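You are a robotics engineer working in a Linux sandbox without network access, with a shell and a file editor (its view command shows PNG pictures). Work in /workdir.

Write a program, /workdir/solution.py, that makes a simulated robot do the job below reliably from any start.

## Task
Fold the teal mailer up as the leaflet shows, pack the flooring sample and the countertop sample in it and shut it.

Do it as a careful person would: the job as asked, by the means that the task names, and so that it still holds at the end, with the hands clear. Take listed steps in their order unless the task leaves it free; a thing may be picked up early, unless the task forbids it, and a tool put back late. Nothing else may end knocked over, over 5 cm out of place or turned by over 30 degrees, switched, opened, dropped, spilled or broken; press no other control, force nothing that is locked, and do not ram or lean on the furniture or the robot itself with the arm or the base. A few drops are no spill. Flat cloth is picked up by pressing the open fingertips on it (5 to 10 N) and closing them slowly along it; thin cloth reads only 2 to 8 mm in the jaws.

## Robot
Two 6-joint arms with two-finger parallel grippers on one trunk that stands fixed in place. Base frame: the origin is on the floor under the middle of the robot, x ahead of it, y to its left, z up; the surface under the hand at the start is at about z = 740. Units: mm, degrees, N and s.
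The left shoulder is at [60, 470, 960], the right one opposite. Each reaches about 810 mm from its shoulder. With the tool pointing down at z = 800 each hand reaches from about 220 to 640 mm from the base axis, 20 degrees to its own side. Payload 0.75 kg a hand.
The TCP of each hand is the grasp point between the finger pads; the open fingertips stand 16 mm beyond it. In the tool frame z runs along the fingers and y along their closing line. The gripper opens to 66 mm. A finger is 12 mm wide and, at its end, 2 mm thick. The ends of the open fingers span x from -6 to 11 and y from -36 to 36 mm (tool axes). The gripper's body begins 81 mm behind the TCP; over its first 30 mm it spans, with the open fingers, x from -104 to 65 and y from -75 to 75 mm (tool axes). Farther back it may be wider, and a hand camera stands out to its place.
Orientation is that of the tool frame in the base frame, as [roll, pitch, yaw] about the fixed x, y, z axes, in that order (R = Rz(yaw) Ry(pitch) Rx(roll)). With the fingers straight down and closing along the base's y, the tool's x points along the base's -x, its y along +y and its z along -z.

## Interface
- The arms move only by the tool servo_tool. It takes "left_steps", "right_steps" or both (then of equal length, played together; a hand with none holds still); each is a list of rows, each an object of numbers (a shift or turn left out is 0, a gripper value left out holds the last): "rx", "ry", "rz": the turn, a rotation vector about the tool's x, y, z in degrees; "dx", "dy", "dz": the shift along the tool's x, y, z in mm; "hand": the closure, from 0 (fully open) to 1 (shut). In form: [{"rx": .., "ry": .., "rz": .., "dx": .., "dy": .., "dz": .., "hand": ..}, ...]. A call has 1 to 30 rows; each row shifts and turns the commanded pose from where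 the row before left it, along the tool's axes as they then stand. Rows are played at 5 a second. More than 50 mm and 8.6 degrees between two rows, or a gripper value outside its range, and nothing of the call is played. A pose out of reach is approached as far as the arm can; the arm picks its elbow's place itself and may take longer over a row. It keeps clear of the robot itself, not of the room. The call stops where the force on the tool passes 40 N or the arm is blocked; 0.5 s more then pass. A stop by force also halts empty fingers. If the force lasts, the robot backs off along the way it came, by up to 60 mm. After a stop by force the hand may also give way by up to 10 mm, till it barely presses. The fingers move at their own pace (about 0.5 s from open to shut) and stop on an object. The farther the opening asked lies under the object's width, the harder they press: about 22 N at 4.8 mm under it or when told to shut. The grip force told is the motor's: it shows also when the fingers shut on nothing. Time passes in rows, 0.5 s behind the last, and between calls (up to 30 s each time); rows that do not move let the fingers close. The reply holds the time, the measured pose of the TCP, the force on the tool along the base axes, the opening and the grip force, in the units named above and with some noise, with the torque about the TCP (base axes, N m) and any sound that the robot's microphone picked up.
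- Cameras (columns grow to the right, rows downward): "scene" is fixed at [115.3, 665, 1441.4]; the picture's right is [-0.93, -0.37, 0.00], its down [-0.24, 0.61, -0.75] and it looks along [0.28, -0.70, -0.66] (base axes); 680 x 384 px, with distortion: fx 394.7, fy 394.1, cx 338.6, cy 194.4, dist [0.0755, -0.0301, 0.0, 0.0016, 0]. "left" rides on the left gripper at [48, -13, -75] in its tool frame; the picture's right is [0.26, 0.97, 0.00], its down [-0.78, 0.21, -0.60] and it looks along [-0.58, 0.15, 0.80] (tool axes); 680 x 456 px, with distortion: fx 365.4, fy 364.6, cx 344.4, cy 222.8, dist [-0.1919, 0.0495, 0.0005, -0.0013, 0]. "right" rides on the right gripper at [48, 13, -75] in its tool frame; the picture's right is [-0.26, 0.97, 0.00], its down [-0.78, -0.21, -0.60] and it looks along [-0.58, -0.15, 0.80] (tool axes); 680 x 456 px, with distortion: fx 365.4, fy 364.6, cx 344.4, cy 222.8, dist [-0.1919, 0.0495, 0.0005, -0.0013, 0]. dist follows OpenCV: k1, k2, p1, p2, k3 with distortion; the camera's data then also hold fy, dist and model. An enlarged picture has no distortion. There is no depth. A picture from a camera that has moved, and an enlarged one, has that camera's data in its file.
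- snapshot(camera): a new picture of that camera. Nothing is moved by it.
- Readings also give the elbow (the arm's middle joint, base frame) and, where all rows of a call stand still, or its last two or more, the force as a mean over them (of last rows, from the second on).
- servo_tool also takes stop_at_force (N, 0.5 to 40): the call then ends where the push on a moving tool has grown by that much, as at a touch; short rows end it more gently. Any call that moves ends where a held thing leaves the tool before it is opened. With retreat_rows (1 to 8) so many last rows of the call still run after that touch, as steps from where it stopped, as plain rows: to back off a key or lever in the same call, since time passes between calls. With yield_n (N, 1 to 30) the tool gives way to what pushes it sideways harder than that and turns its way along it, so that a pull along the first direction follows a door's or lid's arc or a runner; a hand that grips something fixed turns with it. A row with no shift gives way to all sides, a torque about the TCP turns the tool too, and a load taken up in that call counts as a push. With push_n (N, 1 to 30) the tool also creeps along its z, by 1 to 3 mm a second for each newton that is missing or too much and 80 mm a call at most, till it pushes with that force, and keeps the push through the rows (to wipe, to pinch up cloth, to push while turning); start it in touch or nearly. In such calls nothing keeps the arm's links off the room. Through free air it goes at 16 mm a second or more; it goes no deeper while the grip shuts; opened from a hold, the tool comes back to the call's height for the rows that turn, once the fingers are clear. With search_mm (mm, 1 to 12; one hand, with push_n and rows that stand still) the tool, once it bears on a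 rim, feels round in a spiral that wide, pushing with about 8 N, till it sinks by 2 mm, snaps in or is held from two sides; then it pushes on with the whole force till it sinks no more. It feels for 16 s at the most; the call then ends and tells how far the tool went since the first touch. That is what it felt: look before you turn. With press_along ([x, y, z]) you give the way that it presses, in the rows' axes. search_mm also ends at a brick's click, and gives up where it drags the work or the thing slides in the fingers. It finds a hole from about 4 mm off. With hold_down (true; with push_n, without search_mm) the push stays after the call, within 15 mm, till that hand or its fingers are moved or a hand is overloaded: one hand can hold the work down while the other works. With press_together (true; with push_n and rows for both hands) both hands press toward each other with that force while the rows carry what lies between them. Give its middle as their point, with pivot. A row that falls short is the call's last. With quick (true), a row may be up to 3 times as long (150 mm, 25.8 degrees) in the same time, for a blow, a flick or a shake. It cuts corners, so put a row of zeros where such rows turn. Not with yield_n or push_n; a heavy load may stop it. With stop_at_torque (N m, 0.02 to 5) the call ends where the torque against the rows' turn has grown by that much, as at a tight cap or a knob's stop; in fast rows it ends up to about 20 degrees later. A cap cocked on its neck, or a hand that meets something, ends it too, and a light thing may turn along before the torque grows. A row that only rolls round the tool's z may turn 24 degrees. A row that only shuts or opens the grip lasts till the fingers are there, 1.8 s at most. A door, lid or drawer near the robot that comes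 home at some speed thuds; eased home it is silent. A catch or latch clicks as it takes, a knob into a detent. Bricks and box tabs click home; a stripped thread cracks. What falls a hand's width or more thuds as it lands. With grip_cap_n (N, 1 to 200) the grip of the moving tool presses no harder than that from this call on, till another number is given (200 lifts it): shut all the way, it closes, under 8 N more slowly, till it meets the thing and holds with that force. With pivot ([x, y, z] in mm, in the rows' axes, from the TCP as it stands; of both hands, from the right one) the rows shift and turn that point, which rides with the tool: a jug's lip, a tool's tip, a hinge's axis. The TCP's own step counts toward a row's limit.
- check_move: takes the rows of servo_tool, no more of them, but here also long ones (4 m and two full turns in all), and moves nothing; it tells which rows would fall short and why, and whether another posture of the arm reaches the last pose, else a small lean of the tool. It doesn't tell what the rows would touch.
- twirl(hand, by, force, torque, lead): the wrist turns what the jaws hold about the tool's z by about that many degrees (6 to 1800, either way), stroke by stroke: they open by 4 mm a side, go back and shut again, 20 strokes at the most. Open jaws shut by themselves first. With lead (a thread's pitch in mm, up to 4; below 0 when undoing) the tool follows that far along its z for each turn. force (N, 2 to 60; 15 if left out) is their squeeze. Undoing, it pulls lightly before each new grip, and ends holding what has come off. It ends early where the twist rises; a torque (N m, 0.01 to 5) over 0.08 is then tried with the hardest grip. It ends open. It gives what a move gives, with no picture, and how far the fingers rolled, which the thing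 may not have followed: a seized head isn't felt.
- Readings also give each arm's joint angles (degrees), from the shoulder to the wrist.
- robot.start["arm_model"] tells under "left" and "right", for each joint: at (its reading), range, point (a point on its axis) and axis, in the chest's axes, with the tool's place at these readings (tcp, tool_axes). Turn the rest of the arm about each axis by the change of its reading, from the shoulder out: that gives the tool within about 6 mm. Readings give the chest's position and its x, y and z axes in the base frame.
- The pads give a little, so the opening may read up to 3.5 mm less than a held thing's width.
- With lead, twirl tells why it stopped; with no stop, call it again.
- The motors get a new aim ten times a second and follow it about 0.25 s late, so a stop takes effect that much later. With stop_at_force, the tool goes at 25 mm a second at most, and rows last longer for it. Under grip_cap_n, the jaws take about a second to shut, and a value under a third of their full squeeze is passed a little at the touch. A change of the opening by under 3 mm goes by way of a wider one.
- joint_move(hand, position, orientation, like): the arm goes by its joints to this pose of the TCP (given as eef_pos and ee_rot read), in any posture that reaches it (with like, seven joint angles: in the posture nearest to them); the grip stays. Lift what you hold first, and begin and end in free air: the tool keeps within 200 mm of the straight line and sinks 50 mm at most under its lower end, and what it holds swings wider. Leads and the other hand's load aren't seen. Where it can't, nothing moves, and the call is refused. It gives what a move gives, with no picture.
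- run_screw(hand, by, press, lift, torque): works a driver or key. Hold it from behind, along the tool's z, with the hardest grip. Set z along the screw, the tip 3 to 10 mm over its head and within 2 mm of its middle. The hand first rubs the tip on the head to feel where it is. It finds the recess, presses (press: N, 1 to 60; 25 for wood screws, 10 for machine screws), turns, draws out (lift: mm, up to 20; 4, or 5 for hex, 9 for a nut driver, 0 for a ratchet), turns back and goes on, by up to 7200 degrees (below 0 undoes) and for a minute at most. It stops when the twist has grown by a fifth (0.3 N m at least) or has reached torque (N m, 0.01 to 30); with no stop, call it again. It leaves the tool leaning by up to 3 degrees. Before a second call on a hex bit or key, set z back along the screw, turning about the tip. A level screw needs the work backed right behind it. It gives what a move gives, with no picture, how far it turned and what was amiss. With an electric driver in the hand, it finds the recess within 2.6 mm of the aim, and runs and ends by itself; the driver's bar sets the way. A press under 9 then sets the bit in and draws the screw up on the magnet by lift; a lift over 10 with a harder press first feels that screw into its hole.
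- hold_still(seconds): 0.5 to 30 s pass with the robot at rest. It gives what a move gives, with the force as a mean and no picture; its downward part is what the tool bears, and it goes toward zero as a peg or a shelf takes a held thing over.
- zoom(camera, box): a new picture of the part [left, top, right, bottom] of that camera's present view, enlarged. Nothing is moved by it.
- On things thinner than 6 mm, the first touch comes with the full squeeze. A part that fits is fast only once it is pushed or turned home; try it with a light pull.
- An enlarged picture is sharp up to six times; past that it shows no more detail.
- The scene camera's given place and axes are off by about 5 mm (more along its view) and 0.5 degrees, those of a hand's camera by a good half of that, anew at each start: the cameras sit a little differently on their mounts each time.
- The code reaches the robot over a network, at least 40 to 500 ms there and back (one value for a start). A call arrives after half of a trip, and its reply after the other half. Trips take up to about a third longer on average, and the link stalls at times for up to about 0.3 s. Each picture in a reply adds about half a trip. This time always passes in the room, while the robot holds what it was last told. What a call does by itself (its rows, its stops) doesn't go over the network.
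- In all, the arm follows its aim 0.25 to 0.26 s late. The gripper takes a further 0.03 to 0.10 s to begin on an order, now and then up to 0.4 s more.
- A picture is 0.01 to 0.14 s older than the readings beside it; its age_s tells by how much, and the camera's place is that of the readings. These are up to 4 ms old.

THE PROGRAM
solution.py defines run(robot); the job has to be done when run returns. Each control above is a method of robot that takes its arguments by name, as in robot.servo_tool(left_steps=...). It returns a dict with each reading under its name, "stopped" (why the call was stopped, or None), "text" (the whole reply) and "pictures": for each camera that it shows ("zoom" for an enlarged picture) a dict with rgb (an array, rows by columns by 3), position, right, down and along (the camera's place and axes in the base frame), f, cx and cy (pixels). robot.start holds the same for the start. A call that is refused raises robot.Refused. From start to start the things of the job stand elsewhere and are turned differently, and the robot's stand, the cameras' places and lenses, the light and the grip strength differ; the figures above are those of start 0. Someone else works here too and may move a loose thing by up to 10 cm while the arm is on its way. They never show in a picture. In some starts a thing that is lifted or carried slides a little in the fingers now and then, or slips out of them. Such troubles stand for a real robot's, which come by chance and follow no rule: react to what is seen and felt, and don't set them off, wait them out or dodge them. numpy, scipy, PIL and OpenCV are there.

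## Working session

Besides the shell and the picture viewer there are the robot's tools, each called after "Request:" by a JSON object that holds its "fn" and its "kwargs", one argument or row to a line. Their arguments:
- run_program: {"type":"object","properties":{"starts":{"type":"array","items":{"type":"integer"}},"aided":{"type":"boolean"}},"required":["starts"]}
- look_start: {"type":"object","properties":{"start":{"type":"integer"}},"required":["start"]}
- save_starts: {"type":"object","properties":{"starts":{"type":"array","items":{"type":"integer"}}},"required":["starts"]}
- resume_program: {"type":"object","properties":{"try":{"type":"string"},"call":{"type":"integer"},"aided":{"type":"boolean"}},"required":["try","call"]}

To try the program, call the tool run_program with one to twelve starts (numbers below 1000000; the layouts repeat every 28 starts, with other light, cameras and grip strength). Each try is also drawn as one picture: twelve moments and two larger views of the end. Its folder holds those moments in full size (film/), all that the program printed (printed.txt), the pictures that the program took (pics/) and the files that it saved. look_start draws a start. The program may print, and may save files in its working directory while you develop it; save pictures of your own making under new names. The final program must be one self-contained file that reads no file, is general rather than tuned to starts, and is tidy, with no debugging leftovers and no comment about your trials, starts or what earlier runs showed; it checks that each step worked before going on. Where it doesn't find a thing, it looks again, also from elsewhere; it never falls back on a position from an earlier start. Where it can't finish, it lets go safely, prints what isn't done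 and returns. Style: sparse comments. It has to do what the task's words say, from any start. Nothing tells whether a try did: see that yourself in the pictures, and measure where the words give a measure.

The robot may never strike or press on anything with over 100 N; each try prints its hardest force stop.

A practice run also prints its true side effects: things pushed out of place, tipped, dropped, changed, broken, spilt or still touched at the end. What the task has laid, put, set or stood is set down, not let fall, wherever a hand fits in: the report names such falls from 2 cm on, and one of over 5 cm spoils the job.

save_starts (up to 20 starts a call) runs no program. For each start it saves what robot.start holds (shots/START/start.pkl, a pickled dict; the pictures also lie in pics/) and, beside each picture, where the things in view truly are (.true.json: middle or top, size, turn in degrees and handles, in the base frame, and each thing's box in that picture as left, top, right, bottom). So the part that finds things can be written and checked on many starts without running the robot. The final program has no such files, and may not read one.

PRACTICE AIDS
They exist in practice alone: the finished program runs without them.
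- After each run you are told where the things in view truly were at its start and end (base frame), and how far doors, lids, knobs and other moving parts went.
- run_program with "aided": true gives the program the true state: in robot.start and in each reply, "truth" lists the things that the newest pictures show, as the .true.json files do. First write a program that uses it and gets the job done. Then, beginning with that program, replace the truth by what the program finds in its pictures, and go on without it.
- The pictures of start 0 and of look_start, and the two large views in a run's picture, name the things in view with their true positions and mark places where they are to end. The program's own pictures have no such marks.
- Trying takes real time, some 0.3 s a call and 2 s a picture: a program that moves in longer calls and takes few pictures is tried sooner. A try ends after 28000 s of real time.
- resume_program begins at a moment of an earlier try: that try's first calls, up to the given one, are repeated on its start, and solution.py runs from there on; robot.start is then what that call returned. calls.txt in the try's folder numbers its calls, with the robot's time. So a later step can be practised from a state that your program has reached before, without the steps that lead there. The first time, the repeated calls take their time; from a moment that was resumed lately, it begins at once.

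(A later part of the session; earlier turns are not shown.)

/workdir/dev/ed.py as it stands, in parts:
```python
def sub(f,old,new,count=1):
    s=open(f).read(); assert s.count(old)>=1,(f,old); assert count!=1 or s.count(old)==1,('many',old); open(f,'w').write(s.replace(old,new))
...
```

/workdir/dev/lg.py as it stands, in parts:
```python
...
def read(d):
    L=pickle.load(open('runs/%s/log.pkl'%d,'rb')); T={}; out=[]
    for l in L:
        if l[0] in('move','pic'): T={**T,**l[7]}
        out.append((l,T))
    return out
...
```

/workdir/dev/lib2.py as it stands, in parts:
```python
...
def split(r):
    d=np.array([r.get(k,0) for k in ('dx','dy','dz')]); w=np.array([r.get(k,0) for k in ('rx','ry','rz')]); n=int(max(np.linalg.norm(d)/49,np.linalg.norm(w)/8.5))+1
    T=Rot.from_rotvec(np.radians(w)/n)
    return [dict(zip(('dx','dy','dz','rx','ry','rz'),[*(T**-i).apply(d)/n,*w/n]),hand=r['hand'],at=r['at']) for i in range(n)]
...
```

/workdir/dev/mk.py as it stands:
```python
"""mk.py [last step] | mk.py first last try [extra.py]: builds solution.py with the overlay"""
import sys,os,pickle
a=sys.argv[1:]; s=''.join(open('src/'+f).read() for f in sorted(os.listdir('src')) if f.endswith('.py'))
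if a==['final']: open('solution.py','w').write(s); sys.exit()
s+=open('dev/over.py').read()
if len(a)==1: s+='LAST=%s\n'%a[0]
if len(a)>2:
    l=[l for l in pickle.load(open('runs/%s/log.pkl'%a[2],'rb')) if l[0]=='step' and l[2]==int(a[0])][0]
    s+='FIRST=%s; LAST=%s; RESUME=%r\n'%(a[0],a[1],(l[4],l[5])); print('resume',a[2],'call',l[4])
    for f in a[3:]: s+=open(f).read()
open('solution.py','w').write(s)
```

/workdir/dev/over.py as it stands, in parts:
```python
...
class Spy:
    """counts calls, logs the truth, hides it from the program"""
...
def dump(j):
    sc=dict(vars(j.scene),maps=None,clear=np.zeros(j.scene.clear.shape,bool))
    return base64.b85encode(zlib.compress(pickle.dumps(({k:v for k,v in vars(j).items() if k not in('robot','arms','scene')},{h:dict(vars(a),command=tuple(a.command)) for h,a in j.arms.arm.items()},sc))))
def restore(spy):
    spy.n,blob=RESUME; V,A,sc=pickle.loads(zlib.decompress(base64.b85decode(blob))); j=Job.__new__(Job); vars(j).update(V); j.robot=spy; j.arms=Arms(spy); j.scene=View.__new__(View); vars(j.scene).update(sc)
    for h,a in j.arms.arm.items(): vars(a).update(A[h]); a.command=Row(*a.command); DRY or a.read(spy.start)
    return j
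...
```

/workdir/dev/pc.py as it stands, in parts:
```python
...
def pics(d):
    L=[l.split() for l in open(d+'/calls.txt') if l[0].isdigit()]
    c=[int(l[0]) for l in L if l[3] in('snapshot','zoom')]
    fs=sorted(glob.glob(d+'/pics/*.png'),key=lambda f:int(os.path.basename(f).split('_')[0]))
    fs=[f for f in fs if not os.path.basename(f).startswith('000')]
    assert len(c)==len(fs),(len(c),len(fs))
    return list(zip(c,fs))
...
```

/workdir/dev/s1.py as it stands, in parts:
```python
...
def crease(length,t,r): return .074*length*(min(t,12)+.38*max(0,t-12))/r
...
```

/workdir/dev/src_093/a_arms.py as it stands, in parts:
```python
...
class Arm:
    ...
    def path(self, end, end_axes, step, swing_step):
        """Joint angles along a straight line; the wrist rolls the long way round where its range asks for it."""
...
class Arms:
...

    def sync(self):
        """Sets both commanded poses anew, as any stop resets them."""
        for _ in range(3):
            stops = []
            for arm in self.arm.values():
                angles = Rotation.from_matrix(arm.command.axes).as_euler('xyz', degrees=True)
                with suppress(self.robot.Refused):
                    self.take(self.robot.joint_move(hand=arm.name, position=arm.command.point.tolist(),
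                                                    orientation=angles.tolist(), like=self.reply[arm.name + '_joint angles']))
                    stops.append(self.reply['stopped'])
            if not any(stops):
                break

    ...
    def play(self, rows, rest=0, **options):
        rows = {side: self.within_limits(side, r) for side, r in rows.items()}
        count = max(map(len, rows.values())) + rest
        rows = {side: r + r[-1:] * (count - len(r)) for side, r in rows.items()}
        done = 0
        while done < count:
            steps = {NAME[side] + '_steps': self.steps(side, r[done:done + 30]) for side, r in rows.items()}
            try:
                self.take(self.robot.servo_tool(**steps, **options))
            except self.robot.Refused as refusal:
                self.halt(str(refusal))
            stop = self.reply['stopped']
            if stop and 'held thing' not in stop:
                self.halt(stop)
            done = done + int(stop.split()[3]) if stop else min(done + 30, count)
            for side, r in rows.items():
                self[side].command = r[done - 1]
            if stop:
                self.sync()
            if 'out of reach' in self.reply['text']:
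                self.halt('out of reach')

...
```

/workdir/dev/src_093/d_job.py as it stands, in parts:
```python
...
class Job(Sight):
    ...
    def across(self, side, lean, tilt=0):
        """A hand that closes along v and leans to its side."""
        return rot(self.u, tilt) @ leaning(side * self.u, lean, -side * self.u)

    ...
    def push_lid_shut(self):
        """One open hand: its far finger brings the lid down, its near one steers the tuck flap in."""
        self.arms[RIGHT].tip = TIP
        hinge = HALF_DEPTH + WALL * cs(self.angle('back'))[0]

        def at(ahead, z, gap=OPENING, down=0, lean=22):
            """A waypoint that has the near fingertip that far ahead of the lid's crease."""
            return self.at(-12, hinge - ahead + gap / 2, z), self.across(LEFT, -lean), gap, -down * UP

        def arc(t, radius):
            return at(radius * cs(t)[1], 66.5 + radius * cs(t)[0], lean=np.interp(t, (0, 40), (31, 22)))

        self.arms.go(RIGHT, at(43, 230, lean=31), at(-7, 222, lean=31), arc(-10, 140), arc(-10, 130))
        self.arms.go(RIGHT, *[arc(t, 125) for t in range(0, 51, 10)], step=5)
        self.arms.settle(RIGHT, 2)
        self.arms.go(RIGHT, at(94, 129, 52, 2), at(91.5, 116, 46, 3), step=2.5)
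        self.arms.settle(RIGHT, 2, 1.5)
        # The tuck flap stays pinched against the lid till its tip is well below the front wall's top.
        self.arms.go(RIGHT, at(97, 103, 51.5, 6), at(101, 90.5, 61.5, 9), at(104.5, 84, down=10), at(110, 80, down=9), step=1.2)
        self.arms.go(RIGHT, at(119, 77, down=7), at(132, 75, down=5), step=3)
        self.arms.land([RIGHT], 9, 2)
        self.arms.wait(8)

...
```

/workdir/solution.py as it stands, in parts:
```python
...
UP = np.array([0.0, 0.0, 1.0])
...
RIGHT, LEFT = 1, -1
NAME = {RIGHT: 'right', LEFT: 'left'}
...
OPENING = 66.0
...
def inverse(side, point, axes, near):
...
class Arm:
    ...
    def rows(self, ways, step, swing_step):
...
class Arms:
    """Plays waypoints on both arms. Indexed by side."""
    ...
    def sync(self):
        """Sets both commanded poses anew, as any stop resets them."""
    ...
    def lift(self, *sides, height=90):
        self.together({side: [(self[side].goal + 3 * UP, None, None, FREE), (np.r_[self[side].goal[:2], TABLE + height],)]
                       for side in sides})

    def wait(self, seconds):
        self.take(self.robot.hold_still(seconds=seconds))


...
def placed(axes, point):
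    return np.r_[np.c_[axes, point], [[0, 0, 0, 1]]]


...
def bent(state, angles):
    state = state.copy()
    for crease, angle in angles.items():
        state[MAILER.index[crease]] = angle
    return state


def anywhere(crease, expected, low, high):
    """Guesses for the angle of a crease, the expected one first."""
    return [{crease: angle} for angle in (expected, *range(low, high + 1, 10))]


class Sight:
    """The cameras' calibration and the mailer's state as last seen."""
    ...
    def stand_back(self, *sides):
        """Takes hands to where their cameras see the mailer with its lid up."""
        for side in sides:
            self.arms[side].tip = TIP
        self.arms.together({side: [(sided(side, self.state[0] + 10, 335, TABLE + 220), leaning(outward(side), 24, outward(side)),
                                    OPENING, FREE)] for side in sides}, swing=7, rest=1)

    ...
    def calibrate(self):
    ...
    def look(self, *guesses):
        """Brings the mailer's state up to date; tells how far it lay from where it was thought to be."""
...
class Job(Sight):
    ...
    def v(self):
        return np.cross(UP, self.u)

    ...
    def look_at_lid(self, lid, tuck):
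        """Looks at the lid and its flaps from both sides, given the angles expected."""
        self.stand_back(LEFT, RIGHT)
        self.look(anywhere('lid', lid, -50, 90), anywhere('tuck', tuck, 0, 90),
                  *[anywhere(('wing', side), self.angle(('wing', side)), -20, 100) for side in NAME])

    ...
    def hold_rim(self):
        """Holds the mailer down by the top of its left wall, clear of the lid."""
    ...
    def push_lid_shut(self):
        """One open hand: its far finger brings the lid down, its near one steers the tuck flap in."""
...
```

```bash
cd /workdir; cat dev/dry2.py; cat runs/094_start105/pics/*_zoom.json | head -c 600; echo; ls runs/094_start105/pics | sort -n | grep png | head -40 | tr '\n' ' '; sed -n '744,782p' runs/094_start105/calls.txt | tr '\n' ';'
```

```text
"""python3 dev/dry2.py [start]: run solution.py on a kinematic fake; prints the least margins per step"""
import sys,pickle,numpy as np,builtins
sys.path.insert(0,'.'); import solution as S
from scipy.spatial.transform import Rotation as Rot
st=pickle.load(open('shots/%s/start.pkl'%(sys.argv[1:] or ['4'])[0],'rb'))
RANGE={s:np.delete(np.array(st['arm_model'][h]['range']),2,0) for s,h in S.NAME.items()}
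def grid(x,y,z): return np.array([[a,b,c] for a in np.linspace(*x) for b in np.linspace(*y) for c in np.linspace(*z)])
BODY=np.r_[grid((-18,21,3),(-75,75,9),(-105,-72,3)),grid((-104,-38,4),(-25,25,3),(-140,-100,2)),grid((40,65,2),(-10,10,2),(-92,-68,2)),grid((-40,40,3),(-35,35,3),(-230,-111,5))]
FING=np.array([[x*t+5.5*(1-t),s*(33+30*t),16-68*t] for t in np.linspace(0,1,8) for x in(-25,31) for s in(1,-1)])
LIM=dict(reach=25,dq=5,lim=12,q5=15,low=35,plate=20,hands=35,row=0,far=20)
class Fake:
    class Refused(Exception): pass
    def __init__(s): s.start=dict(st); s.cmd=None; s.m={}; s.t=0; s.t0=0; s.cap=False
    def note(s,k,v):
        if v<s.m.get(k,(1e9,))[0]: s.m[k]=(v,'%s:%d'%([('top',0)]+[w for w in spy.where() if w[1]>LINE and w[0] not in('call','<lambda>','servo_tool')])[-1])
    def attach(s):
        if s.cmd is None: A=spy.job.arms; s.cmd={k:A[k].command[:2] for k in S.NAME}; s.q={k:A[k].q.copy() for k in S.NAME}; s.g={k:0 for k in S.NAME}
    def reply(s):
        if spy.job is None: return dict(pictures=st['pictures'])
        s.attach(); r=dict(heard='click',t=s.t,stopped=None,text='t:',pictures={**st['pictures'],'zoom':st['pictures']['scene']})
        for k,h in S.NAME.items():
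            p,R=S.forward(k,s.q[k]); r[h+'_eef_pos']=p; r[h+'_ee_rot']=Rot.from_matrix(R).as_euler('xyz',degrees=True); r[h+'_joint angles']=np.insert(s.q[k],2,0); r[h+'_contact_force']=np.zeros(3); r[h+'_finger_gap']=66*(1-s.g[k]) if s.g[k]<1 else 60. if s.cap else 49. if any(w[0] in('pack','make_room') for w in spy.where()) else 6.
        return r
    def servo_tool(s,left_steps=None,right_steps=None,**kw):
        s.attach(); s.cap=kw.get('grip_cap_n',1 if s.cap else 200)<20; W={k:w for k,w in ((-1,left_steps),(1,right_steps)) if w}; s.t+=.7
        for i in range(len(next(iter(W.values())))):
            s.t+=.2
            for k,w in W.items():
                h=S.NAME[k][0]; r=w[i]; p,R=s.cmd[k]; d=np.array([r[x] for x in ('dx','dy','dz')]); t=np.array([r[x] for x in ('rx','ry','rz')])
                s.note('row',min(50-np.linalg.norm(d),(8.6-np.linalg.norm(t))*5))
                p=p+R@d; R=R@S.turn(t); s.cmd[k]=(p,R); s.g[k]=r['hand']; a=spy.job.arms[k]
                s.note(h+'reach',603-np.linalg.norm(p-R[:,2]*199.8-S.shoulder(k)))
                q=S.inverse(k,p,R,s.q[k]); s.note(h+'dq',25-np.abs(q-s.q[k]).max()); lim=np.minimum(q-RANGE[k][:,0],RANGE[k][:,1]-q); s.note(h+'lim%d'%(lim.argmin()+1),lim.min()); s.note(h+'q5',abs(q[4]))
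                g=S.gravity(q); q=q+S.SAG*g-a.slack*(S.FRICTION+.1*abs(g))-a.load; P,Q=a.pose(q)
                H=809 if k<0 and any(w[0]=='hold_rim' for w in spy.where()) else 740
                if P[2]<H: q=a.joints(P+[0,0,H-P[2]],Q,q)
                s.q[k]=q
            B={}
            for k in S.NAME:
                h=S.NAME[k][0]; p,R=S.forward(k,s.q[k]); B[k]=p+BODY@R.T; s.note(h+'far',610-(B[k][:,0]-.25*(B[k][:,2]-740)).max())
                s.note(h+'low',B[k][:,2].min()-740); p,R=s.cmd[k]; K=p+np.r_[BODY,FING]@R.T; s.note(h+"plate",np.maximum(K[:,0]-175,K[:,2]-830).min())
            s.note('hands',np.linalg.norm(B[1][:,None]-B[-1],axis=2).min())
        return s.reply()
    def joint_move(s,**k): return s.reply()
    def hold_still(s,seconds): s.t+=seconds; return s.reply()
    def zoom(s,**k): return s.reply()
    snapshot=zoom
    def failed(s,why): builtins.print('   Failed:',why,spy.where()[-4:])
    def report(s,name):
        builtins.print(name,'..%d %.0fs'%(spy.n,s.t-s.t0),' '.join('%s=%.0f@%s'%(k,*v) for k,v in s.m.items() if v[0]<[x for j,x in LIM.items() if j in k][0])); s.m={}; s.t0=s.t

import json,glob
T={}
for p in glob.glob('shots/%s/pics/*.true.json'%(sys.argv[1:] or ['4'])[0]):
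    t=json.load(open(p)); T.update({x['name']:x for x in (t if isinstance(t,list) else t.get('things',t))})
LINE=S.Sight.__init__.__code__.co_firstlineno
def look(s,*guesses):
    for g in guesses: s.state=S.bent(s.state,g[0])
    return 0
def calibrate(s):
    m=T['teal mailer']; s.state[[0,1,5]]=*m['centre'][:2],m['yaw']; s.rest(-1,1); s.tour()
S.Sight.outline=lambda s,v:S.Fit(s.state,0,0,0); S.Sight.look=look; S.Sight.calibrate=calibrate; S.Sight.view=lambda s,c:getattr(s,'scene',None) or S.View(st['pictures']['scene'],s.arms,0,np.zeros(6)); S.Sight.zoomed=lambda *a:None
S.search=lambda shape,*a:np.r_[T[shape.name]['centre'][:2],740,0,0,T[shape.name]['yaw']]
S.Sight.fit_sample=lambda s,shape,v,state,*a,**k:state
f=Fake(); spy=S.Spy(f); S.DRY=f; S.run(spy)
{"position": [-347.7, -764.8, 2160.6], "right": [0.7046, -0.7096, 0.0], "down": [-0.5342, -0.5304, -0.6582], "along": [0.4671, 0.4638, -0.7528], "f": 1402.6, "cx": 326.6, "cy": 67.2, "age_s": 0.088}{"position": [-347.7, -764.8, 2160.6], "right": [0.7046, -0.7096, 0.0], "down": [-0.5342, -0.5304, -0.6582], "along": [0.4671, 0.4638, -0.7528], "f": 1402.6, "cx": 326.6, "cy": 67.2, "age_s": 0.107}{"position": [-347.7, -764.8, 2160.6], "right": [0.7046, -0.7096, 0.0], "down": [-0.5342, -0.5304, -0.6582], "along": [0.4671, 0.4638, -0.7528], "f": 1661.3, "cx": 397.3, "cy": 102.4, "age_s": 0.076}{"pos
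000_left.png 000_right.png 000_scene.png 001_scene.png 003_scene.png 004_right.png 005_left.png 006_zoom.png 007_left.png 008_right.png 011_right.png 013_right.png 016_right.png 018_right.png 021_right.png 023_right.png 025_right.png 028_right.png 032_right.png 034_right.png 038_left.png 041_left.png 043_left.png 045_left.png 048_left.png 050_left.png 052_left.png 055_left.png 059_left.png 061_left.png 064_zoom.png 067_right.png 069_right.png 070_scene.png 072_right.png 076_left.png 079_left.png 080_scene.png 082_left.png 084_left.png 744 1280.1 s servo_tool;745 1280.2 s zoom;746 1280.4 s snapshot;747 1280.7 s snapshot;748 1286.2 s servo_tool;749 1286.3 s zoom;750 1286.5 s snapshot;751 1286.7 s snapshot;752 1288.7 s servo_tool;753 1289.6 s servo_tool;754 1290.5 s servo_tool;755 1291.3 s servo_tool;756 1292.1 s servo_tool;757 1293.0 s servo_tool;758 1293.9 s servo_tool;759 1294.9 s servo_tool;760 1298.7 s servo_tool;761 1305.4 s servo_tool;762 1306.2 s servo_tool;763 1307.1 s servo_tool;764 1310.6 s servo_tool;765 1311.8 s servo_tool;766 1313.2 s joint_move;767 1314.1 s joint_move;768 1314.9 s servo_tool;769 1321.6 s servo_tool;770 1323.3 s servo_tool;771 1325.7 s servo_tool;772 1326.6 s servo_tool;773 1327.4 s servo_tool;774 1328.3 s servo_tool;775 1336.9 s hold_still;776 1338.3 s servo_tool;777 1342.0 s servo_tool;778 1342.2 s zoom;779 1342.4 s snapshot;780 1342.6 s snapshot;781 1346.3 s servo_tool;782 1346.4 s zoom;
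```

Request:
{"fn": "save_starts", "kwargs": {
  "starts": [100,101,102,103,104,105,106,107,108,109,110,111]
}}

```text
shots/100: start.pkl, pics/000_scene.true.json, pics/000_right.true.json, pics/000_left.true.json
shots/101: start.pkl, pics/000_scene.true.json, pics/000_right.true.json, pics/000_left.true.json
shots/102: start.pkl, pics/000_scene.true.json, pics/000_right.true.json, pics/000_left.true.json
shots/103: start.pkl, pics/000_scene.true.json, pics/000_right.true.json, pics/000_left.true.json
shots/104: start.pkl, pics/000_scene.true.json, pics/000_right.true.json, pics/000_left.true.json
shots/105: start.pkl, pics/000_scene.true.json, pics/000_right.true.json, pics/000_left.true.json
shots/106: start.pkl, pics/000_scene.true.json, pics/000_right.true.json, pics/000_left.true.json
shots/107: start.pkl, pics/000_scene.true.json, pics/000_right.true.json, pics/000_left.true.json
shots/108: start.pkl, pics/000_scene.true.json, pics/000_right.true.json, pics/000_left.true.json
shots/109: start.pkl, pics/000_scene.true.json, pics/000_right.true.json, pics/000_left.true.json
shots/110: start.pkl, pics/000_scene.true.json, pics/000_right.true.json, pics/000_left.true.json
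shots/111: start.pkl, pics/000_scene.true.json, pics/000_right.true.json, pics/000_left.true.json
```

```bash
cd /workdir; python3 - <<'E'
import sys,glob,numpy as np
sys.path.insert(0,'dev')
from lg import *
for d in sorted(glob.glob('runs/085_*')):
    R=[l for l,T in read(d[5:]) if l[0]=='move']
    a=[l for l in R if not any(w[0]=='calibrate' for w in l[8])][0]; b=R[-1]
    print(d[-2:],*['%.1f'%(b[5][h][6][2]-a[5][h][6][2]) for h in (1,-1)],end=' | ')
E
```

```text
58 0.9 -0.3 | 62 -0.6 1.6 | 66 2.1 -0.5 | 68 1.4 1.0 | 69 -0.1 0.8 | 75 2.4 0.3 | 85 0.7 1.0 | 88 2.4 1.5 | 89 0.8 1.2 | 91 0.8 1.8 | 92 0.6 0.4 | 93 0.5 0.6 | 
```

```bash
cd /workdir; python3 dev/mk.py; cp solution.py dev/full_094.py; cp dev/sol_094.py solution.py; cat > dev/rec.py <<'E'
"""rec.py RUN start..: rebuilds the calibration from an unaided try's pictures; tells the box's turn in each shut"""
import sys,pickle,json,os,numpy as np,cv2
sys.path.insert(0,'dev'); import full_094 as S
from pc import pics
from scipy.spatial.transform import Rotation as Rot
np.set_printoptions(precision=1,suppress=True)
def load(f):
    j=json.load(open(f.replace('.png','.json'))); j['rgb']=cv2.imread(f)[...,::-1].copy(); return j
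def pose(p):
    u,_,vt=np.linalg.svd(np.c_[p['right'],p['down'],p['along']]); return S.placed(u@vt,p['position'])
class Fake:
    class Refused(Exception): pass
    def __init__(s,st,P):
        s.start=st; s.P=P; s.i=0; s.job=None; s.n=0; s.mount={}
        for k,h in S.NAME.items():
            T=S.placed(Rot.from_euler('xyz',st[h+'_ee_rot'],degrees=True).as_matrix(),st[h+'_eef_pos'])
            R=np.array([[-.26*k,.97,0],[-.78,-.21*k,-.6],[-.58,-.15*k,.8]]).T
            s.mount[k]=np.linalg.inv(T)@pose(st['pictures'][h])
    def setq(s,f):
        k=1 if 'right' in f else -1 if 'left' in f else 0
        if k and s.job:
            T=pose(json.load(open(f.replace('.png','.json'))))@np.linalg.inv(s.mount[k]); a=s.job.arms[k]; a.q=S.inverse(k,T[:3,3],T[:3,:3],a.aim)
    def snapshot(s,camera,box=None):
        f=s.P[s.i][1]; name='zoom' if box else camera; assert name in f,(f,name); s.i+=1; s.setq(f)
        return dict(pictures={name:load(f)})
    zoom=snapshot
def play(s,rows,*a,**k):
    for h in rows: s[h].q=s[h].aim.copy(); s[h].command=rows[h][-1]
S.Arms.play=play; S.Sight.fit=S._fit
for n in sys.argv[2:]:
    d='runs/%s_start%s'%(sys.argv[1],n); P=pics(d); f=Fake(pickle.load(open('shots/%s/start.pkl'%n,'rb')),P)
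    j=f.job=S.Job(f); j.calibrate()
    L=[l.split() for l in open(d+'/calls.txt') if l[0].isdigit()]
    W=[int(b[0]) for a,b in zip(L,L[1:]) if b[3]=='hold_still' and 7.9<float(b[1])-float(a[1])<9.9 and int(b[0])>600]
    def at(i,lid,tuck,rest):
        j.state[6:]=90; j.state=S.bent(j.state,{'front':88,'back':85,'lid':lid,'tuck':tuck,('wing',1):100,('wing',-1):100}); j.state[[0,1,5]]=S.FOR_LID
        j.stand_back(-1,1); f.i=i
        for p in P[i:i+3]: f.setq(p[1])
        j.look(S.anywhere('lid',lid,-50,90),S.anywhere('tuck',tuck,0,90),*[S.anywhere(('wing',k),100,-20,100) for k in S.NAME]); return j.state.copy()
    for w in W:
        i=[k for k,p in enumerate(P) if p[0]>w][0]
        a=at(i-6,-8,62,0)
        if w==W[0]: pickle.dump((P[i-6][0]-1,S.dump(j)),open('dev/rec_%s.pkl'%n,'wb'))
        b=at(i,95,85,0); g=lambda s:'f%.0f b%.0f l%.0f t%.0f'%tuple(s[6:10])
        print(n,'call',P[i-6][0]-1,a[[0,1,5]],g(a),'-> moved',(b-a)[[0,1,5]],g(b),flush=True)
E
nproc; for s in 100 101 102 103 104 105 106 107 108 109 110 111; do echo $s; done | xargs -P 4 -n 1 python3 dev/rec.py 094 2>&1 | sort | tail -40
```

```text
2
100 call 879 [340.7   1.9 -90. ] f88 b83 l-7 t60 -> moved [ 0.  -0.3  0. ] f88 b90 l103 t85
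101 call 692 [337.6   3.5 -88.4] f90 b83 l-11 t64 -> moved [1.1 0.  0.3] f91 b82 l94 t85
102 call 684 [337.8  -1.9 -92.4] f90 b84 l-10 t62 -> moved [5.9 2.6 2.6] f92 b83 l93 t85
103 call 709 [346.    1.3 -89.7] f89 b85 l-7 t62 -> moved [-1.5  2.6  0.6] f88 b86 l56 t85
103 call 951 [347.4  -8.9 -90. ] f88 b83 l-1 t54 -> moved [ 6.3 -0.5  2.5] f86 b83 l94 t85
104 call 757 [338.    2.1 -89.7] f89 b84 l-12 t63 -> moved [2.7 1.1 0.7] f90 b83 l101 t85
105 call 1018 [348.8   9.8 -90.2] f89 b82 l-1 t59 -> moved [1.8 0.3 0.7] f90 b82 l94 t85
105 call 744 [339.7   2.8 -90.4] f90 b82 l-5 t60 -> moved [ 4.8 -0.9  1.4] f88 b88 l55 t36
105 call 868 [351.4   7.6 -89.1] f88 b82 l-1 t62 -> moved [5.5 1.8 3.1] f87 b87 l56 t46
106 call 758 [344.3   5.2 -89.4] f90 b85 l-15 t71 -> moved [-0.2  0.9  0.2] f91 b86 l101 t85
107 call 721 [339.4   1.4 -89.5] f89 b85 l-14 t62 -> moved [-0.2  0.9  0.4] f91 b85 l105 t85
108 call 880 [329.4  -3.6 -93.6] f91 b85 l-4 t64 -> moved [1.5 0.2 0.2] f92 b83 l99 t85
109 call 766 [343.1   2.5 -89.9] f90 b84 l-14 t61 -> moved [ 0.4 -0.4  0.2] f92 b86 l103 t85
110 call 670 [344.2   4.4 -89.9] f89 b84 l-6 t64 -> moved [1.3 0.2 0.5] f91 b83 l101 t85
111 call 691 [332.5   2.5 -90.5] f88 b84 l-10 t64 -> moved [4.6 2.  0. ] f88 b91 l53 t53
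111 call 819 [338.2   7.5 -91.2] f88 b84 l-2 t64 -> moved [6.8 0.1 2.2] f88 b91 l52 t52
111 call 948 [343.3  12.9 -90.5] f88 b83 l-3 t61 -> moved [1.2 1.8 0.2] f88 b83 l94 t85
```

```bash
cd /workdir; cat > dev/x_shut.py <<'E'
def _trial(s):
    for h in NAME: s.arms[h].shift=s.arms[h].shift+UP*1.0; s.arms[h].opening=OPENING
    s.arms.sync(); s.look_at_lid(-8,62)
    s.state[:2]+=ERR*s.v[:2]; _look=s.still_there
    def still(): _look(); s.state[:2]+=ERR*s.v[:2]
    s.still_there=still
    s.hold_rim(); del s.still_there
    _go=s.arms.go
    def go(side,*ways,**k):
        if len(ways)>4 or k.get('step',30)>3: return _go(side,*ways,**k)
        for w in ways: _go(side,w,**k)
    if SPLIT: s.arms.go=go
    s.push_lid_shut()
    if SPLIT: del s.arms.go
    s.arms.lift(RIGHT,LEFT,height=140); s.arms.wait(1)
    A={n[12:]:t['now'] for n,t in s.robot.T.items() if 'now' in t}; print({k:round(v) for k,v in A.items() if k in('lid','tuck flap','back wall','front wall')})
Job.steps=lambda s:[('shut',lambda:_trial(s))]
_run=run
def run(robot):
    global RESUME
    RESUME=BLOBS[min(BLOBS,key=lambda t:abs(t-robot.start['t']))]; _run(robot)
E
cat > dev/mks.py <<'E'
"""mks.py ERR SPLIT [extra.py]: resume build for the shut of 094"""
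import sys,os,pickle
s=''.join(open('src/'+f).read() for f in sorted(os.listdir('src')) if f.endswith('.py'))+open('dev/over.py').read()
B={}
for n in (103,105,111):
    r=pickle.load(open('dev/rec_%d.pkl'%n,'rb')); t=float([l for l in open('runs/094_start%d/calls.txt'%n) if l.split()[0]==str(r[0])][0].split()[1]); B[t]=r
print({t:r[0] for t,r in B.items()})
s+='BLOBS=%r\nERR=%s; SPLIT=%s\n'%(B,sys.argv[1],sys.argv[2])+open('dev/x_shut.py').read()
for f in sys.argv[3:]: s+=open(f).read()
open('solution.py','w').write(s)
E
python3 dev/mks.py 0 1; python3 - <<'E'
import sys,pickle,numpy as np
sys.path.insert(0,'.'); import solution as S
st=pickle.load(open('shots/105/start.pkl','rb'))
class R:
    Refused=Exception; start=st
spy=S.Spy(R); S.RESUME=list(S.BLOBS.values())[1]; j=S.restore(spy); print(j.state, j.arms[1].offsets, j.arms[1].command.point, j.samples)
E
```

```text
{1413.4: 709, 1280.1: 744, 1272.8: 691}
[339.7   2.8 740.3  -0.1   0.1 -90.4  89.9  82.1  -4.5  60.2  90.   90.   90.   90.   90.   98.8  90.   90.   90.   90.   90.   97.5] [ 0.3  0.3 -0.1 -1.2 -1.3 -2.7] [ 352.8 -332.1  992.7] {}
```

Request:
{"fn": "resume_program", "kwargs": {
  "try": "094_start105",
  "call": 744,
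  "aided": true
}}

```text
start 105: the program ran to its end; ended at 1348 s after 41 calls; force stops 0; side effects: none; picture: runs/096_start105/film.png
truly, at the start (base frame, mm): teal mailer middle [363.0, 26.0, 741.0], turned -122.0 degrees; flooring sample middle [488.0, -333.0, 748.0], turned -29.0 degrees; teal mailer inside top [367.0, 24.0, 743.0], turned -122.0 degrees; countertop sample middle [503.0, 323.0, 748.0], turned 45.0 degrees; teal mailer left outer wall middle [431.0, 132.0, 741.0], turned to -0.0 degrees (shut 90.0, open 0.0); teal mailer left front ear middle [351.0, 170.0, 741.0], turned to -0.0 degrees (shut 90.0, open 0.0); teal mailer left wall top middle [450.0, 162.0, 741.0], turned to 0.0 degrees (shut 90.0, open 0.0); teal mailer left inner wall middle [469.0, 192.0, 741.0], turned to 0.0 degrees (shut 90.0, open 0.0); teal mailer left back ear middle [499.0, 76.0, 741.0], turned to 0.0 degrees (shut 90.0, open 0.0); teal mailer front wall middle [288.0, 73.0, 741.0], turned to 0.0 degrees (shut 90.0, open 0.0); teal mailer right back ear middle [376.0, -118.0, 741.0], turned to 0.0 degrees (shut 90.0, open 0.0); teal mailer right outer wall middle [296.0, -81.0, 741.0], turned to -0.0 degrees (shut 90.0, open 0.0); teal mailer right wall top middle [277.0, -111.0, 741.0], turned to 0.0 degrees (shut 90.0, open 0.0); teal mailer right inner wall middle [258.0, -141.0, 741.0], turned to 0.0 degrees (shut 90.0, open 0.0); teal mailer back wall middle [439.0, -22.0, 741.0], turned to -0.0 degrees (shut 90.0, open 0.0); teal mailer right lid wing middle [456.0, -158.0, 741.0], turned to 0.0 degrees (shut 90.0, open 0.0)
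truly, at the end (base frame, mm): teal mailer middle [345.0, 9.0, 741.0], turned -89.0 degrees; flooring sample middle [343.0, 0.0, 751.0], turned -87.0 degrees; teal mailer inside top [349.0, 9.0, 743.0], turned -89.0 degrees; countertop sample middle [349.0, 11.0, 767.0], turned 93.0 degrees; teal mailer tuck flap middle [284.0, 8.0, 863.0], turned to 50.0 degrees (shut 90.0, open 0.0); teal mailer left lid wing middle [341.0, 87.0, 819.0], turned to 98.5 degrees (shut 90.0, open 0.0); teal mailer lid middle [357.0, 9.0, 838.0], turned to 54.2 degrees (shut 90.0, open 0.0); teal mailer left wall top middle [343.0, 99.0, 807.0], turned to 89.8 degrees (shut 90.0, open 0.0); teal mailer left outer wall middle [343.0, 102.0, 774.0], turned to 89.6 degrees (shut 90.0, open 0.0); teal mailer left inner wall middle [343.0, 95.0, 775.0], turned to 89.6 degrees (shut 90.0, open 0.0); teal mailer left front ear middle [312.0, 98.0, 773.0], turned to 89.7 degrees (shut 90.0, open 0.0); teal mailer left back ear middle [375.0, 100.0, 773.0], turned to 89.6 degrees (shut 90.0, open 0.0); teal mailer right lid wing middle [344.0, -70.0, 819.0], turned to 97.9 degrees (shut 90.0, open 0.0); teal mailer front wall middle [289.0, 8.0, 774.0], turned to 90.2 degrees (shut 90.0, open 0.0); teal mailer right wall top middle [347.0, -81.0, 807.0], turned to 88.9 degrees (shut 90.0, open 0.0); teal mailer back wall middle [402.0, 10.0, 774.0], turned to 90.3 degrees (shut 90.0, open 0.0)
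truly, parts that move: teal mailer left outer wall turns from 90 (shut) to 0 (open) degrees: -0 at the start, -0.1 to 90.9 on the way, 89.6 at the end; teal mailer left front ear turns from 90 (shut) to 0 (open) degrees: -0 at the start, -31.7 to 172 on the way, 89.7 at the end; teal mailer left wall top turns from 90 (shut) to 0 (open) degrees: 0 at the start, -0.3 to 92 on the way, 89.8 at the end; teal mailer left inner wall turns from 90 (shut) to 0 (open) degrees: 0 at the start, 0 to 109 on the way, 89.6 at the end; teal mailer left back ear turns from 90 (shut) to 0 (open) degrees: 0 at the start, 0 to 172 on the way, 89.6 at the end; teal mailer front wall turns from 90 (shut) to 0 (open) degrees: 0 at the start, 0 to 148 on the way, 90.2 at the end; teal mailer right back ear turns from 90 (shut) to 0 (open) degrees: 0 at the start, 0 to 172 on the way, 89.6 at the end; teal mailer right outer wall turns from 90 (shut) to 0 (open) degrees: -0 at the start, -0.1 to 90.7 on the way, 89.5 at the end
{'tuck flap': 50, 'lid': 54, 'front wall': 90, 'back wall': 90}
real 99 t 1348
```

```bash
cd /workdir; python3 dev/lg.py '096_*' m 752 790 both | cut -c1-210
```

```text
== 096_start105
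755 _trial>hold_rim R(338,11,220 e1,-0,-0 F-1,5,-1 g65.8) L(-88,-5,75 e-0,0,-1 F-5,-5,3 g0.1) M341,8,741/-90/0 f=88 b=84 l=-7 t=59 Ro=90 Rr=89 Rw=98 Lfe=90 Lbe=90 Lo=90 Lr=90 Li=90 Lw=99  
756 _trial>hold_rim>settle R(338,11,220 e1,-0,-0 F-0,4,-1 g65.8) L(-87,-5,77 e1,-0,1 F4,5,-5 g0.1) M341,8,741/-90/0   
757 _trial>hold_rim>settle R(338,11,220 e1,-0,-0 F-1,4,-0 g65.8) L(-88,-5,77 e-0,0,1 F5,5,-5 g0.1) M341,8,741/-90/0   
758 _trial>hold_rim>settle R(338,11,220 e1,-0,-0 F-1,4,-0 g65.8) L(-90,-5,75 e-2,0,-1 F3,4,-6 g0.1) M341,8,741/-90/0   
759 _trial>hold_rim>land R(338,11,220 e1,-0,-0 F-1,4,-1 g65.8) L(-89,-4,73 e-1,1,-1 F1,3,4 g0.1) M341,8,741/-90/0   
760 _trial>hold_rim>land R(338,11,220 e1,-0,-0 F-1,4,0 g65.8) L(-89,-4,71 e-1,1,-1 F0,0,6 g0.1) M341,8,741/-90/0   
761 _trial>hold_rim>land R(338,11,220 e1,-0,-0 F-1,3,-1 g65.8) L(-89,-5,71 e-1,0,1 F-2,-1,7 g0.1) M341,8,741/-90/0   
762 _trial>hold_rim>land R(338,11,220 e1,-0,-0 F-1,3,-0 g65.8) L(-89,-5,71 e-0,-0,-0 F4,6,19 g0.1) M341,8,741/-90/0 Ri=90  
763 _trial>hold_rim>calm R(338,11,220 e1,-0,-0 F-1,3,-2 g65.8) L(-89,-5,71 e-0,-0,-0 F1,1,15 g0.1) M341,8,742/-90/0   
764 _trial>push_lid_shut R(-13,121,203 e-1,-1,8 F-8,9,2 g65.8) L(-89,-5,71 e-0,-0,-0 F1,2,14 g0.1) M341,8,741/-90/0   
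765 _trial>push_lid_shut R(-11,4,148 e1,1,1 F-10,7,1 g65.7) L(-89,-5,71 e-0,-0,-0 F1,1,14 g0.1) M341,8,741/-90/0 l=45 t=65  
766 l>push_lid_shut>settle R(-12,4,148 e0,1,1 F8,-5,1 g65.8) L(-89,-5,71 e-0,-0,-0 F3,2,14 g0.1) M341,8,741/-90/0 l=43 t=67  
767 l>push_lid_shut>settle R(-13,4,147 e-1,1,0 F9,-6,1 g65.8) L(-89,-5,71 e-0,-0,-0 F2,2,15 g0.1) M341,8,741/-90/0 t=71  
768 _trial>push_lid_shut R(-13,-7,126 e-1,-5,-3 F-1,-1,5 g52.5) L(-89,-5,71 e-0,-0,-0 F1,1,13 g0.1) M341,8,741/-90/0 l=48 t=90  
769 _trial>push_lid_shut R(-13,-8,114 e-1,-5,-2 F1,-1,10 g46.7) L(-89,-5,71 e-0,-0,-0 F2,1,14 g0.1) M341,8,741/-90/0 l=54 t=103  
770 l>push_lid_shut>settle R(-15,-5,119 e-3,-2,3 F-0,-2,2 g46.5) L(-89,-5,71 e-0,-0,-0 F-2,-2,3 g0.1) M341,8,741/-90/0 l=51 stopped in row 1 (right hand): the held thing left the tool; the commanded pose is now
771 h_lid_shut>settle>sync R(-15,-2,120 e-3,1,4 F-2,-0,0 g46.4) L(-89,-5,71 e-0,-0,0 F-1,-1,3 g0.1) M345,8,741/-89/0 t=102  
772 h_lid_shut>settle>sync R(-15,0,121 e-3,3,5 F-4,-0,1 g46.7) L(-89,-5,71 e-0,-0,-0 F3,3,12 g0.1) M346,8,741/-89/0 l=48  
773 l>push_lid_shut>settle R(-11,-5,117 e1,-2,1 F-11,4,1 g46.7) L(-89,-5,71 e-0,-0,-0 F3,2,12 g0.1) M346,8,741/-89/0 l=54 t=98  
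774 _trial>push_lid_shut R(-10,-9,98 e2,-4,-5 F4,-1,16 g54.3) L(-89,-5,71 e-1,-0,-0 F2,2,14 g0.1) M346,9,741/-89/0 l=67 t=92  
775 _trial>push_lid_shut R(-9,-12,80 e3,-7,-11 F1,-2,9 g63.3) L(-89,-5,71 e-1,-0,-0 F-0,1,12 g0.1) M347,9,741/-89/0 f=90 l=84 t=68  
776 _trial>push_lid_shut R(-9,-13,74 e3,-7,-10 F2,-1,11 g65.3) L(-89,-5,71 e-1,-0,-0 F-1,0,14 g0.1) M347,9,741/-89/0 l=90 t=45  
777 _trial>push_lid_shut R(-9,-13,74 e3,-2,-6 F-8,7,5 g66.1) L(-89,-5,71 e-1,-0,-0 F-1,-1,14 g0.1) M347,9,741/-89/0 t=42  
778 _trial>push_lid_shut R(-9,-18,73 e3,2,-4 F-8,7,0 g66.1) L(-89,-5,71 e-1,-0,-0 F0,0,14 g0.1) M347,9,741/-89/0 b=87 l=88 t=44  
779 _trial>push_lid_shut R(-9,-30,73 e3,3,-2 F-8,8,-0 g66.1) L(-89,-5,71 e-1,-0,-0 F0,-1,14 g0.1) M347,9,741/-89/0 b=90 l=87 t=47  
780 ial>push_lid_shut>land R(-10,-31,72 e2,2,-1 F-3,5,11 g66.1) L(-89,-5,71 e-1,-0,-0 F0,1,14 g0.1) M347,9,741/-89/0 t=44  
781 ial>push_lid_shut>land R(-10,-31,72 e2,2,1 F8,-2,11 g66.1) L(-89,-5,71 e-1,-0,-0 F1,-0,14 g0.1) M347,9,741/-89/0 t=42  
782 ial>push_lid_shut>land R(-9,-31,72 e0,0,-0 F-1,2,15 g66.1) L(-89,-5,71 e-1,-0,-0 F-0,-0,14 g0.1) M347,9,741/-89/0 t=40  
783 ial>push_lid_shut>wait R(-9,-32,71 e0,-0,-1 F-1,2,14 g66.1) L(-89,-5,71 e-1,-0,-0 F-1,0,14 g0.1) M347,9,741/-89/0 t=37  
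784 _trial>lift R(-11,-32,141 e-1,-0,1 F-1,-0,-4 g66.1) L(-89,-3,140 e0,1,-0 F-1,-2,-5 g0.1) M345,9,741/-89/0 l=54 t=50  
785 _trial>wait R(-11,-31,143 e-2,-0,3 F-2,1,-5 g66.1) L(-88,-3,140 e0,2,0 F-0,-1,-5 g0.1) M345,9,741/-89/0   
785 t1348 M345,9,741/-89/0  -> [1 end]
```

```bash
cd /workdir; cat dev/ed.py; python3 - <<'E'
import sys; sys.path.insert(0,'dev')
from ed import *
sub(A,'''    def sync(self):
        """Sets both commanded poses anew, as any stop resets them."""
        for _ in range(3):
            stops = []
            for arm in self.arm.values():
''','''    def sync(self, moving=()):
        """Sets both commanded poses anew, as any stop resets them; a hand that holds the work comes first."""
        for _ in range(3):
            stops = []
            for arm in sorted(self.arm.values(), key=lambda arm: arm.side in moving):
''')
sub(A,'''            if stop:
                self.sync()
''','''            if stop:
                self.sync(rows)
''')
sub(D,'''        def at(ahead, z, gap=OPENING, down=0, lean=22):
            """A waypoint that has the near fingertip that far ahead of the lid's crease."""
            return self.at(-12, hinge - ahead + gap / 2, z), self.across(LEFT, -lean), gap, -down * UP
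''','''        def at(ahead, z, gap=OPENING, down=0, back=0, lean=22):
            """A waypoint that has the near fingertip that far ahead of the lid's crease."""
            return self.at(-12, hinge - ahead + gap / 2, z), self.across(LEFT, -lean), gap, back * self.v - down * UP
''')
sub(D,'at(94, 129, 52, 2), at(91.5, 116, 46, 3), step=2.5)','at(94, 129, 52, 2, 4), at(91.5, 116, 46, 3, 5), step=2.5)')
sub(D,'at(97, 103, 51.5, 6), at(101, 90.5, 61.5, 9), at(104.5, 84, down=10), at(110, 80, down=9), step=1.2)',
 'at(96, 103, 50.5, 5, 6), at(99, 90.5, 59.5, 7, 6), at(103, 84, 64.5, 9, 4), at(110, 80, down=9), step=1.2)')
E
python3 dev/mks.py 0 1
```

```text
def sub(f,old,new,count=1):
    s=open(f).read(); assert s.count(old)>=1,(f,old); assert count!=1 or s.count(old)==1,('many',old); open(f,'w').write(s.replace(old,new))
def between(f,a,b,new):
    s=open(f).read(); i=s.index(a); j=s.index(b,i); open(f,'w').write(s[:i]+new+s[j:])
A='src/a_arms.py'; B='src/b_vision.py'; C='src/c_sight.py'; D='src/d_job.py'
{1413.4: 709, 1280.1: 744, 1272.8: 691}
```

Request:
{"fn": "resume_program", "kwargs": {
  "try": "094_start105",
  "call": 744,
  "aided": true
}}

```text
start 105: the program ran to its end; ended at 1344 s after 39 calls; force stops 0; side effects: none; picture: runs/097_start105/film.png
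truly, at the start (base frame, mm): teal mailer middle [363.0, 26.0, 741.0], turned -122.0 degrees; flooring sample middle [488.0, -333.0, 748.0], turned -29.0 degrees; teal mailer inside top [367.0, 24.0, 743.0], turned -122.0 degrees; countertop sample middle [503.0, 323.0, 748.0], turned 45.0 degrees; teal mailer left outer wall middle [431.0, 132.0, 741.0], turned to -0.0 degrees (shut 90.0, open 0.0); teal mailer left front ear middle [351.0, 170.0, 741.0], turned to -0.0 degrees (shut 90.0, open 0.0); teal mailer left wall top middle [450.0, 162.0, 741.0], turned to 0.0 degrees (shut 90.0, open 0.0); teal mailer left inner wall middle [469.0, 192.0, 741.0], turned to 0.0 degrees (shut 90.0, open 0.0); teal mailer left back ear middle [499.0, 76.0, 741.0], turned to 0.0 degrees (shut 90.0, open 0.0); teal mailer front wall middle [288.0, 73.0, 741.0], turned to 0.0 degrees (shut 90.0, open 0.0); teal mailer right back ear middle [376.0, -118.0, 741.0], turned to 0.0 degrees (shut 90.0, open 0.0); teal mailer right outer wall middle [296.0, -81.0, 741.0], turned to -0.0 degrees (shut 90.0, open 0.0); teal mailer right wall top middle [277.0, -111.0, 741.0], turned to 0.0 degrees (shut 90.0, open 0.0); teal mailer right inner wall middle [258.0, -141.0, 741.0], turned to 0.0 degrees (shut 90.0, open 0.0); teal mailer back wall middle [439.0, -22.0, 741.0], turned to -0.0 degrees (shut 90.0, open 0.0); teal mailer right lid wing middle [456.0, -158.0, 741.0], turned to 0.0 degrees (shut 90.0, open 0.0)
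truly, at the end (base frame, mm): teal mailer middle [341.0, 8.0, 741.0], turned -90.0 degrees; flooring sample middle [340.0, 0.0, 751.0], turned -89.0 degrees; teal mailer inside top [345.0, 8.0, 743.0], turned -90.0 degrees; countertop sample middle [346.0, 10.0, 767.0], turned 91.0 degrees; teal mailer left wall top middle [341.0, 98.0, 807.0], turned to 89.8 degrees (shut 90.0, open 0.0); teal mailer lid middle [350.0, 8.0, 804.0], turned to 98.2 degrees (shut 90.0, open 0.0); teal mailer left lid wing middle [350.0, 87.0, 780.0], turned to 98.5 degrees (shut 90.0, open 0.0); teal mailer left outer wall middle [341.0, 102.0, 774.0], turned to 89.5 degrees (shut 90.0, open 0.0); teal mailer left inner wall middle [341.0, 95.0, 775.0], turned to 89.6 degrees (shut 90.0, open 0.0); teal mailer left back ear middle [376.0, 98.0, 775.0], turned to 89.5 degrees (shut 90.0, open 0.0); teal mailer left front ear middle [309.0, 98.0, 774.0], turned to 89.5 degrees (shut 90.0, open 0.0); teal mailer front wall middle [284.0, 8.0, 774.0], turned to 88.0 degrees (shut 90.0, open 0.0); teal mailer tuck flap middle [291.0, 8.0, 773.0], turned to 80.6 degrees (shut 90.0, open 0.0); teal mailer right wall top middle [341.0, -82.0, 807.0], turned to 88.9 degrees (shut 90.0, open 0.0); teal mailer right lid wing middle [350.0, -70.0, 780.0], turned to 98.0 degrees (shut 90.0, open 0.0); teal mailer right front ear middle [309.0, -82.0, 774.0], turned to 89.5 degrees (shut 90.0, open 0.0)
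truly, parts that move: teal mailer left outer wall turns from 90 (shut) to 0 (open) degrees: -0 at the start, -0 to 90.1 on the way, 89.5 at the end; teal mailer left front ear turns from 90 (shut) to 0 (open) degrees: -0 at the start, -0 to 89.7 on the way, 89.5 at the end; teal mailer left wall top turns from 90 (shut) to 0 (open) degrees: 0 at the start, 0 to 89.8 on the way, 89.8 at the end; teal mailer left inner wall turns from 90 (shut) to 0 (open) degrees: 0 at the start, 0 to 89.7 on the way, 89.6 at the end; teal mailer left back ear turns from 90 (shut) to 0 (open) degrees: 0 at the start, 0 to 90.1 on the way, 89.5 at the end; teal mailer front wall turns from 90 (shut) to 0 (open) degrees: 0 at the start, 0 to 88 on the way, 88 at the end; teal mailer right back ear turns from 90 (shut) to 0 (open) degrees: 0 at the start, 0 to 0 on the way, 0 at the end; teal mailer right outer wall turns from 90 (shut) to 0 (open) degrees: -0 at the start, -0 to 89.5 on the way, 89.5 at the end
{'lid': 98, 'front wall': 88, 'tuck flap': 81}
real 95 t 1344
```

```bash
cd /workdir; cat > dev/ls.sh <<'E'
d=$(ls runs | sort | tail -1); echo $d; python3 dev/lg.py "$d" m 0 9999 both | grep -E "push_lid|lid_shut|lift|sync" | sed -E 's/ L\([^F]*F([^ ]*) g[^)]*\)/ LF\1/; s/_trial>//; s/push_lid_shut/p/; s/stopped in row/STOP/' | cut -c1-125
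E
bash dev/ls.sh
```

```text
097_start105
745 sync R(337,15,224 e-1,2,3 F-1,4,-2 g65.8) LF1,6,-1 M341,8,741/-90/0 Ro=90 Rr=89 Rw=98 Lbe=90 Lo=90 Lr=90 Lw=99  
746 sync R(337,15,224 e-1,2,3 F-1,3,-1 g65.8) LF0,2,-4 M341,8,741/-90/0 Li=90  
762 p R(-13,120,205 e-1,-0,10 F-6,8,3 g65.8) LF3,2,12 M341,8,742/-90/0   
763 p R(-11,3,149 e1,1,2 F-9,8,-0 g65.7) LF2,1,13 M341,8,741/-90/0 l=43 t=68  
764 l>p>settle R(-11,1,146 e1,-1,-1 F5,-2,2 g65.7) LF1,0,12 M341,8,741/-90/0 l=44  
765 l>p>settle R(-13,1,147 e-1,-1,-0 F7,-4,1 g65.8) LF2,1,13 M341,8,741/-90/0 l=43 t=70  
766 p R(-12,-2,129 e-0,1,-0 F-2,-1,5 g52.7) LF2,2,12 M341,8,741/-90/0 t=98  
767 p R(-12,-1,117 e-0,3,1 F2,-2,-0 g49.3) LF-2,-1,4 M341,8,741/-90/0 l=47 t=112 STOP 6 (right hand): the held thing left the
768 ial>p>sync R(-12,-1,117 e0,3,1 F2,-2,0 g46.8) LF-1,-2,12 M341,8,741/-90/0 t=114  
769 ial>p>sync R(-12,-0,117 e0,3,1 F2,-4,8 g46.6) LF-1,-2,12 M341,8,741/-90/0   
770 l>p>settle R(-12,-4,114 e0,0,-2 F1,-2,5 g46.6) LF-2,-1,14 M341,8,741/-90/0 l=51 t=112  
771 l>p>settle R(-12,-4,114 e0,0,-2 F-6,4,-2 g46.7) LF-1,-1,13 M341,8,741/-90/0 t=111  
772 p R(-11,-4,104 e1,2,1 F2,-2,10 g51.4) LF-1,-2,13 M341,8,741/-90/0 l=57 t=114  
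773 p R(-11,-6,91 e1,-1,0 F-1,-3,12 g59.5) LF-1,-1,13 M341,8,741/-90/0 l=68 t=111  
774 p R(-11,-11,79 e1,-5,-5 F0,-4,11 g65.8) LF-1,-1,14 M341,8,741/-90/0 l=82 t=97  
775 p R(-11,-12,76 e1,0,-4 F-8,7,3 g65.7) LF-1,-2,13 M341,8,741/-90/0 l=86 t=92  
776 p R(-9,-23,70 e3,-1,-7 F-8,8,-0 g65.2) LF-1,-1,14 M341,8,741/-90/0 l=94 t=84  
777 p R(-10,-35,70 e2,-1,-5 F-9,7,-2 g65.1) LF-0,-1,14 M341,8,741/-90/0 Rfe=90  
778 ial>p>land R(-9,-38,66 e3,-3,-7 F-2,3,4 g65.1) LF-1,-1,13 M341,8,741/-90/0 l=98 t=81  
779 ial>p>land R(-9,-38,66 e3,-3,-5 F7,-2,6 g64.7) LF-1,0,13 M341,8,741/-90/0   
780 ial>p>land R(-9,-37,65 e0,1,-1 F-2,3,18 g64.6) LF-1,-1,11 M341,8,741/-90/0   
781 ial>p>wait R(-9,-37,65 e0,1,-1 F-1,3,16 g65.1) LF-2,-0,14 M341,8,741/-90/0   
782 lift R(-11,-38,140 e-2,-0,0 F-0,0,-5 g64.6) LF-0,0,-5 M341,8,741/-90/0   
```

```bash
cd /workdir; python3 dev/mks.py -6 1
```

```text
{1413.4: 709, 1280.1: 744, 1272.8: 691}
```

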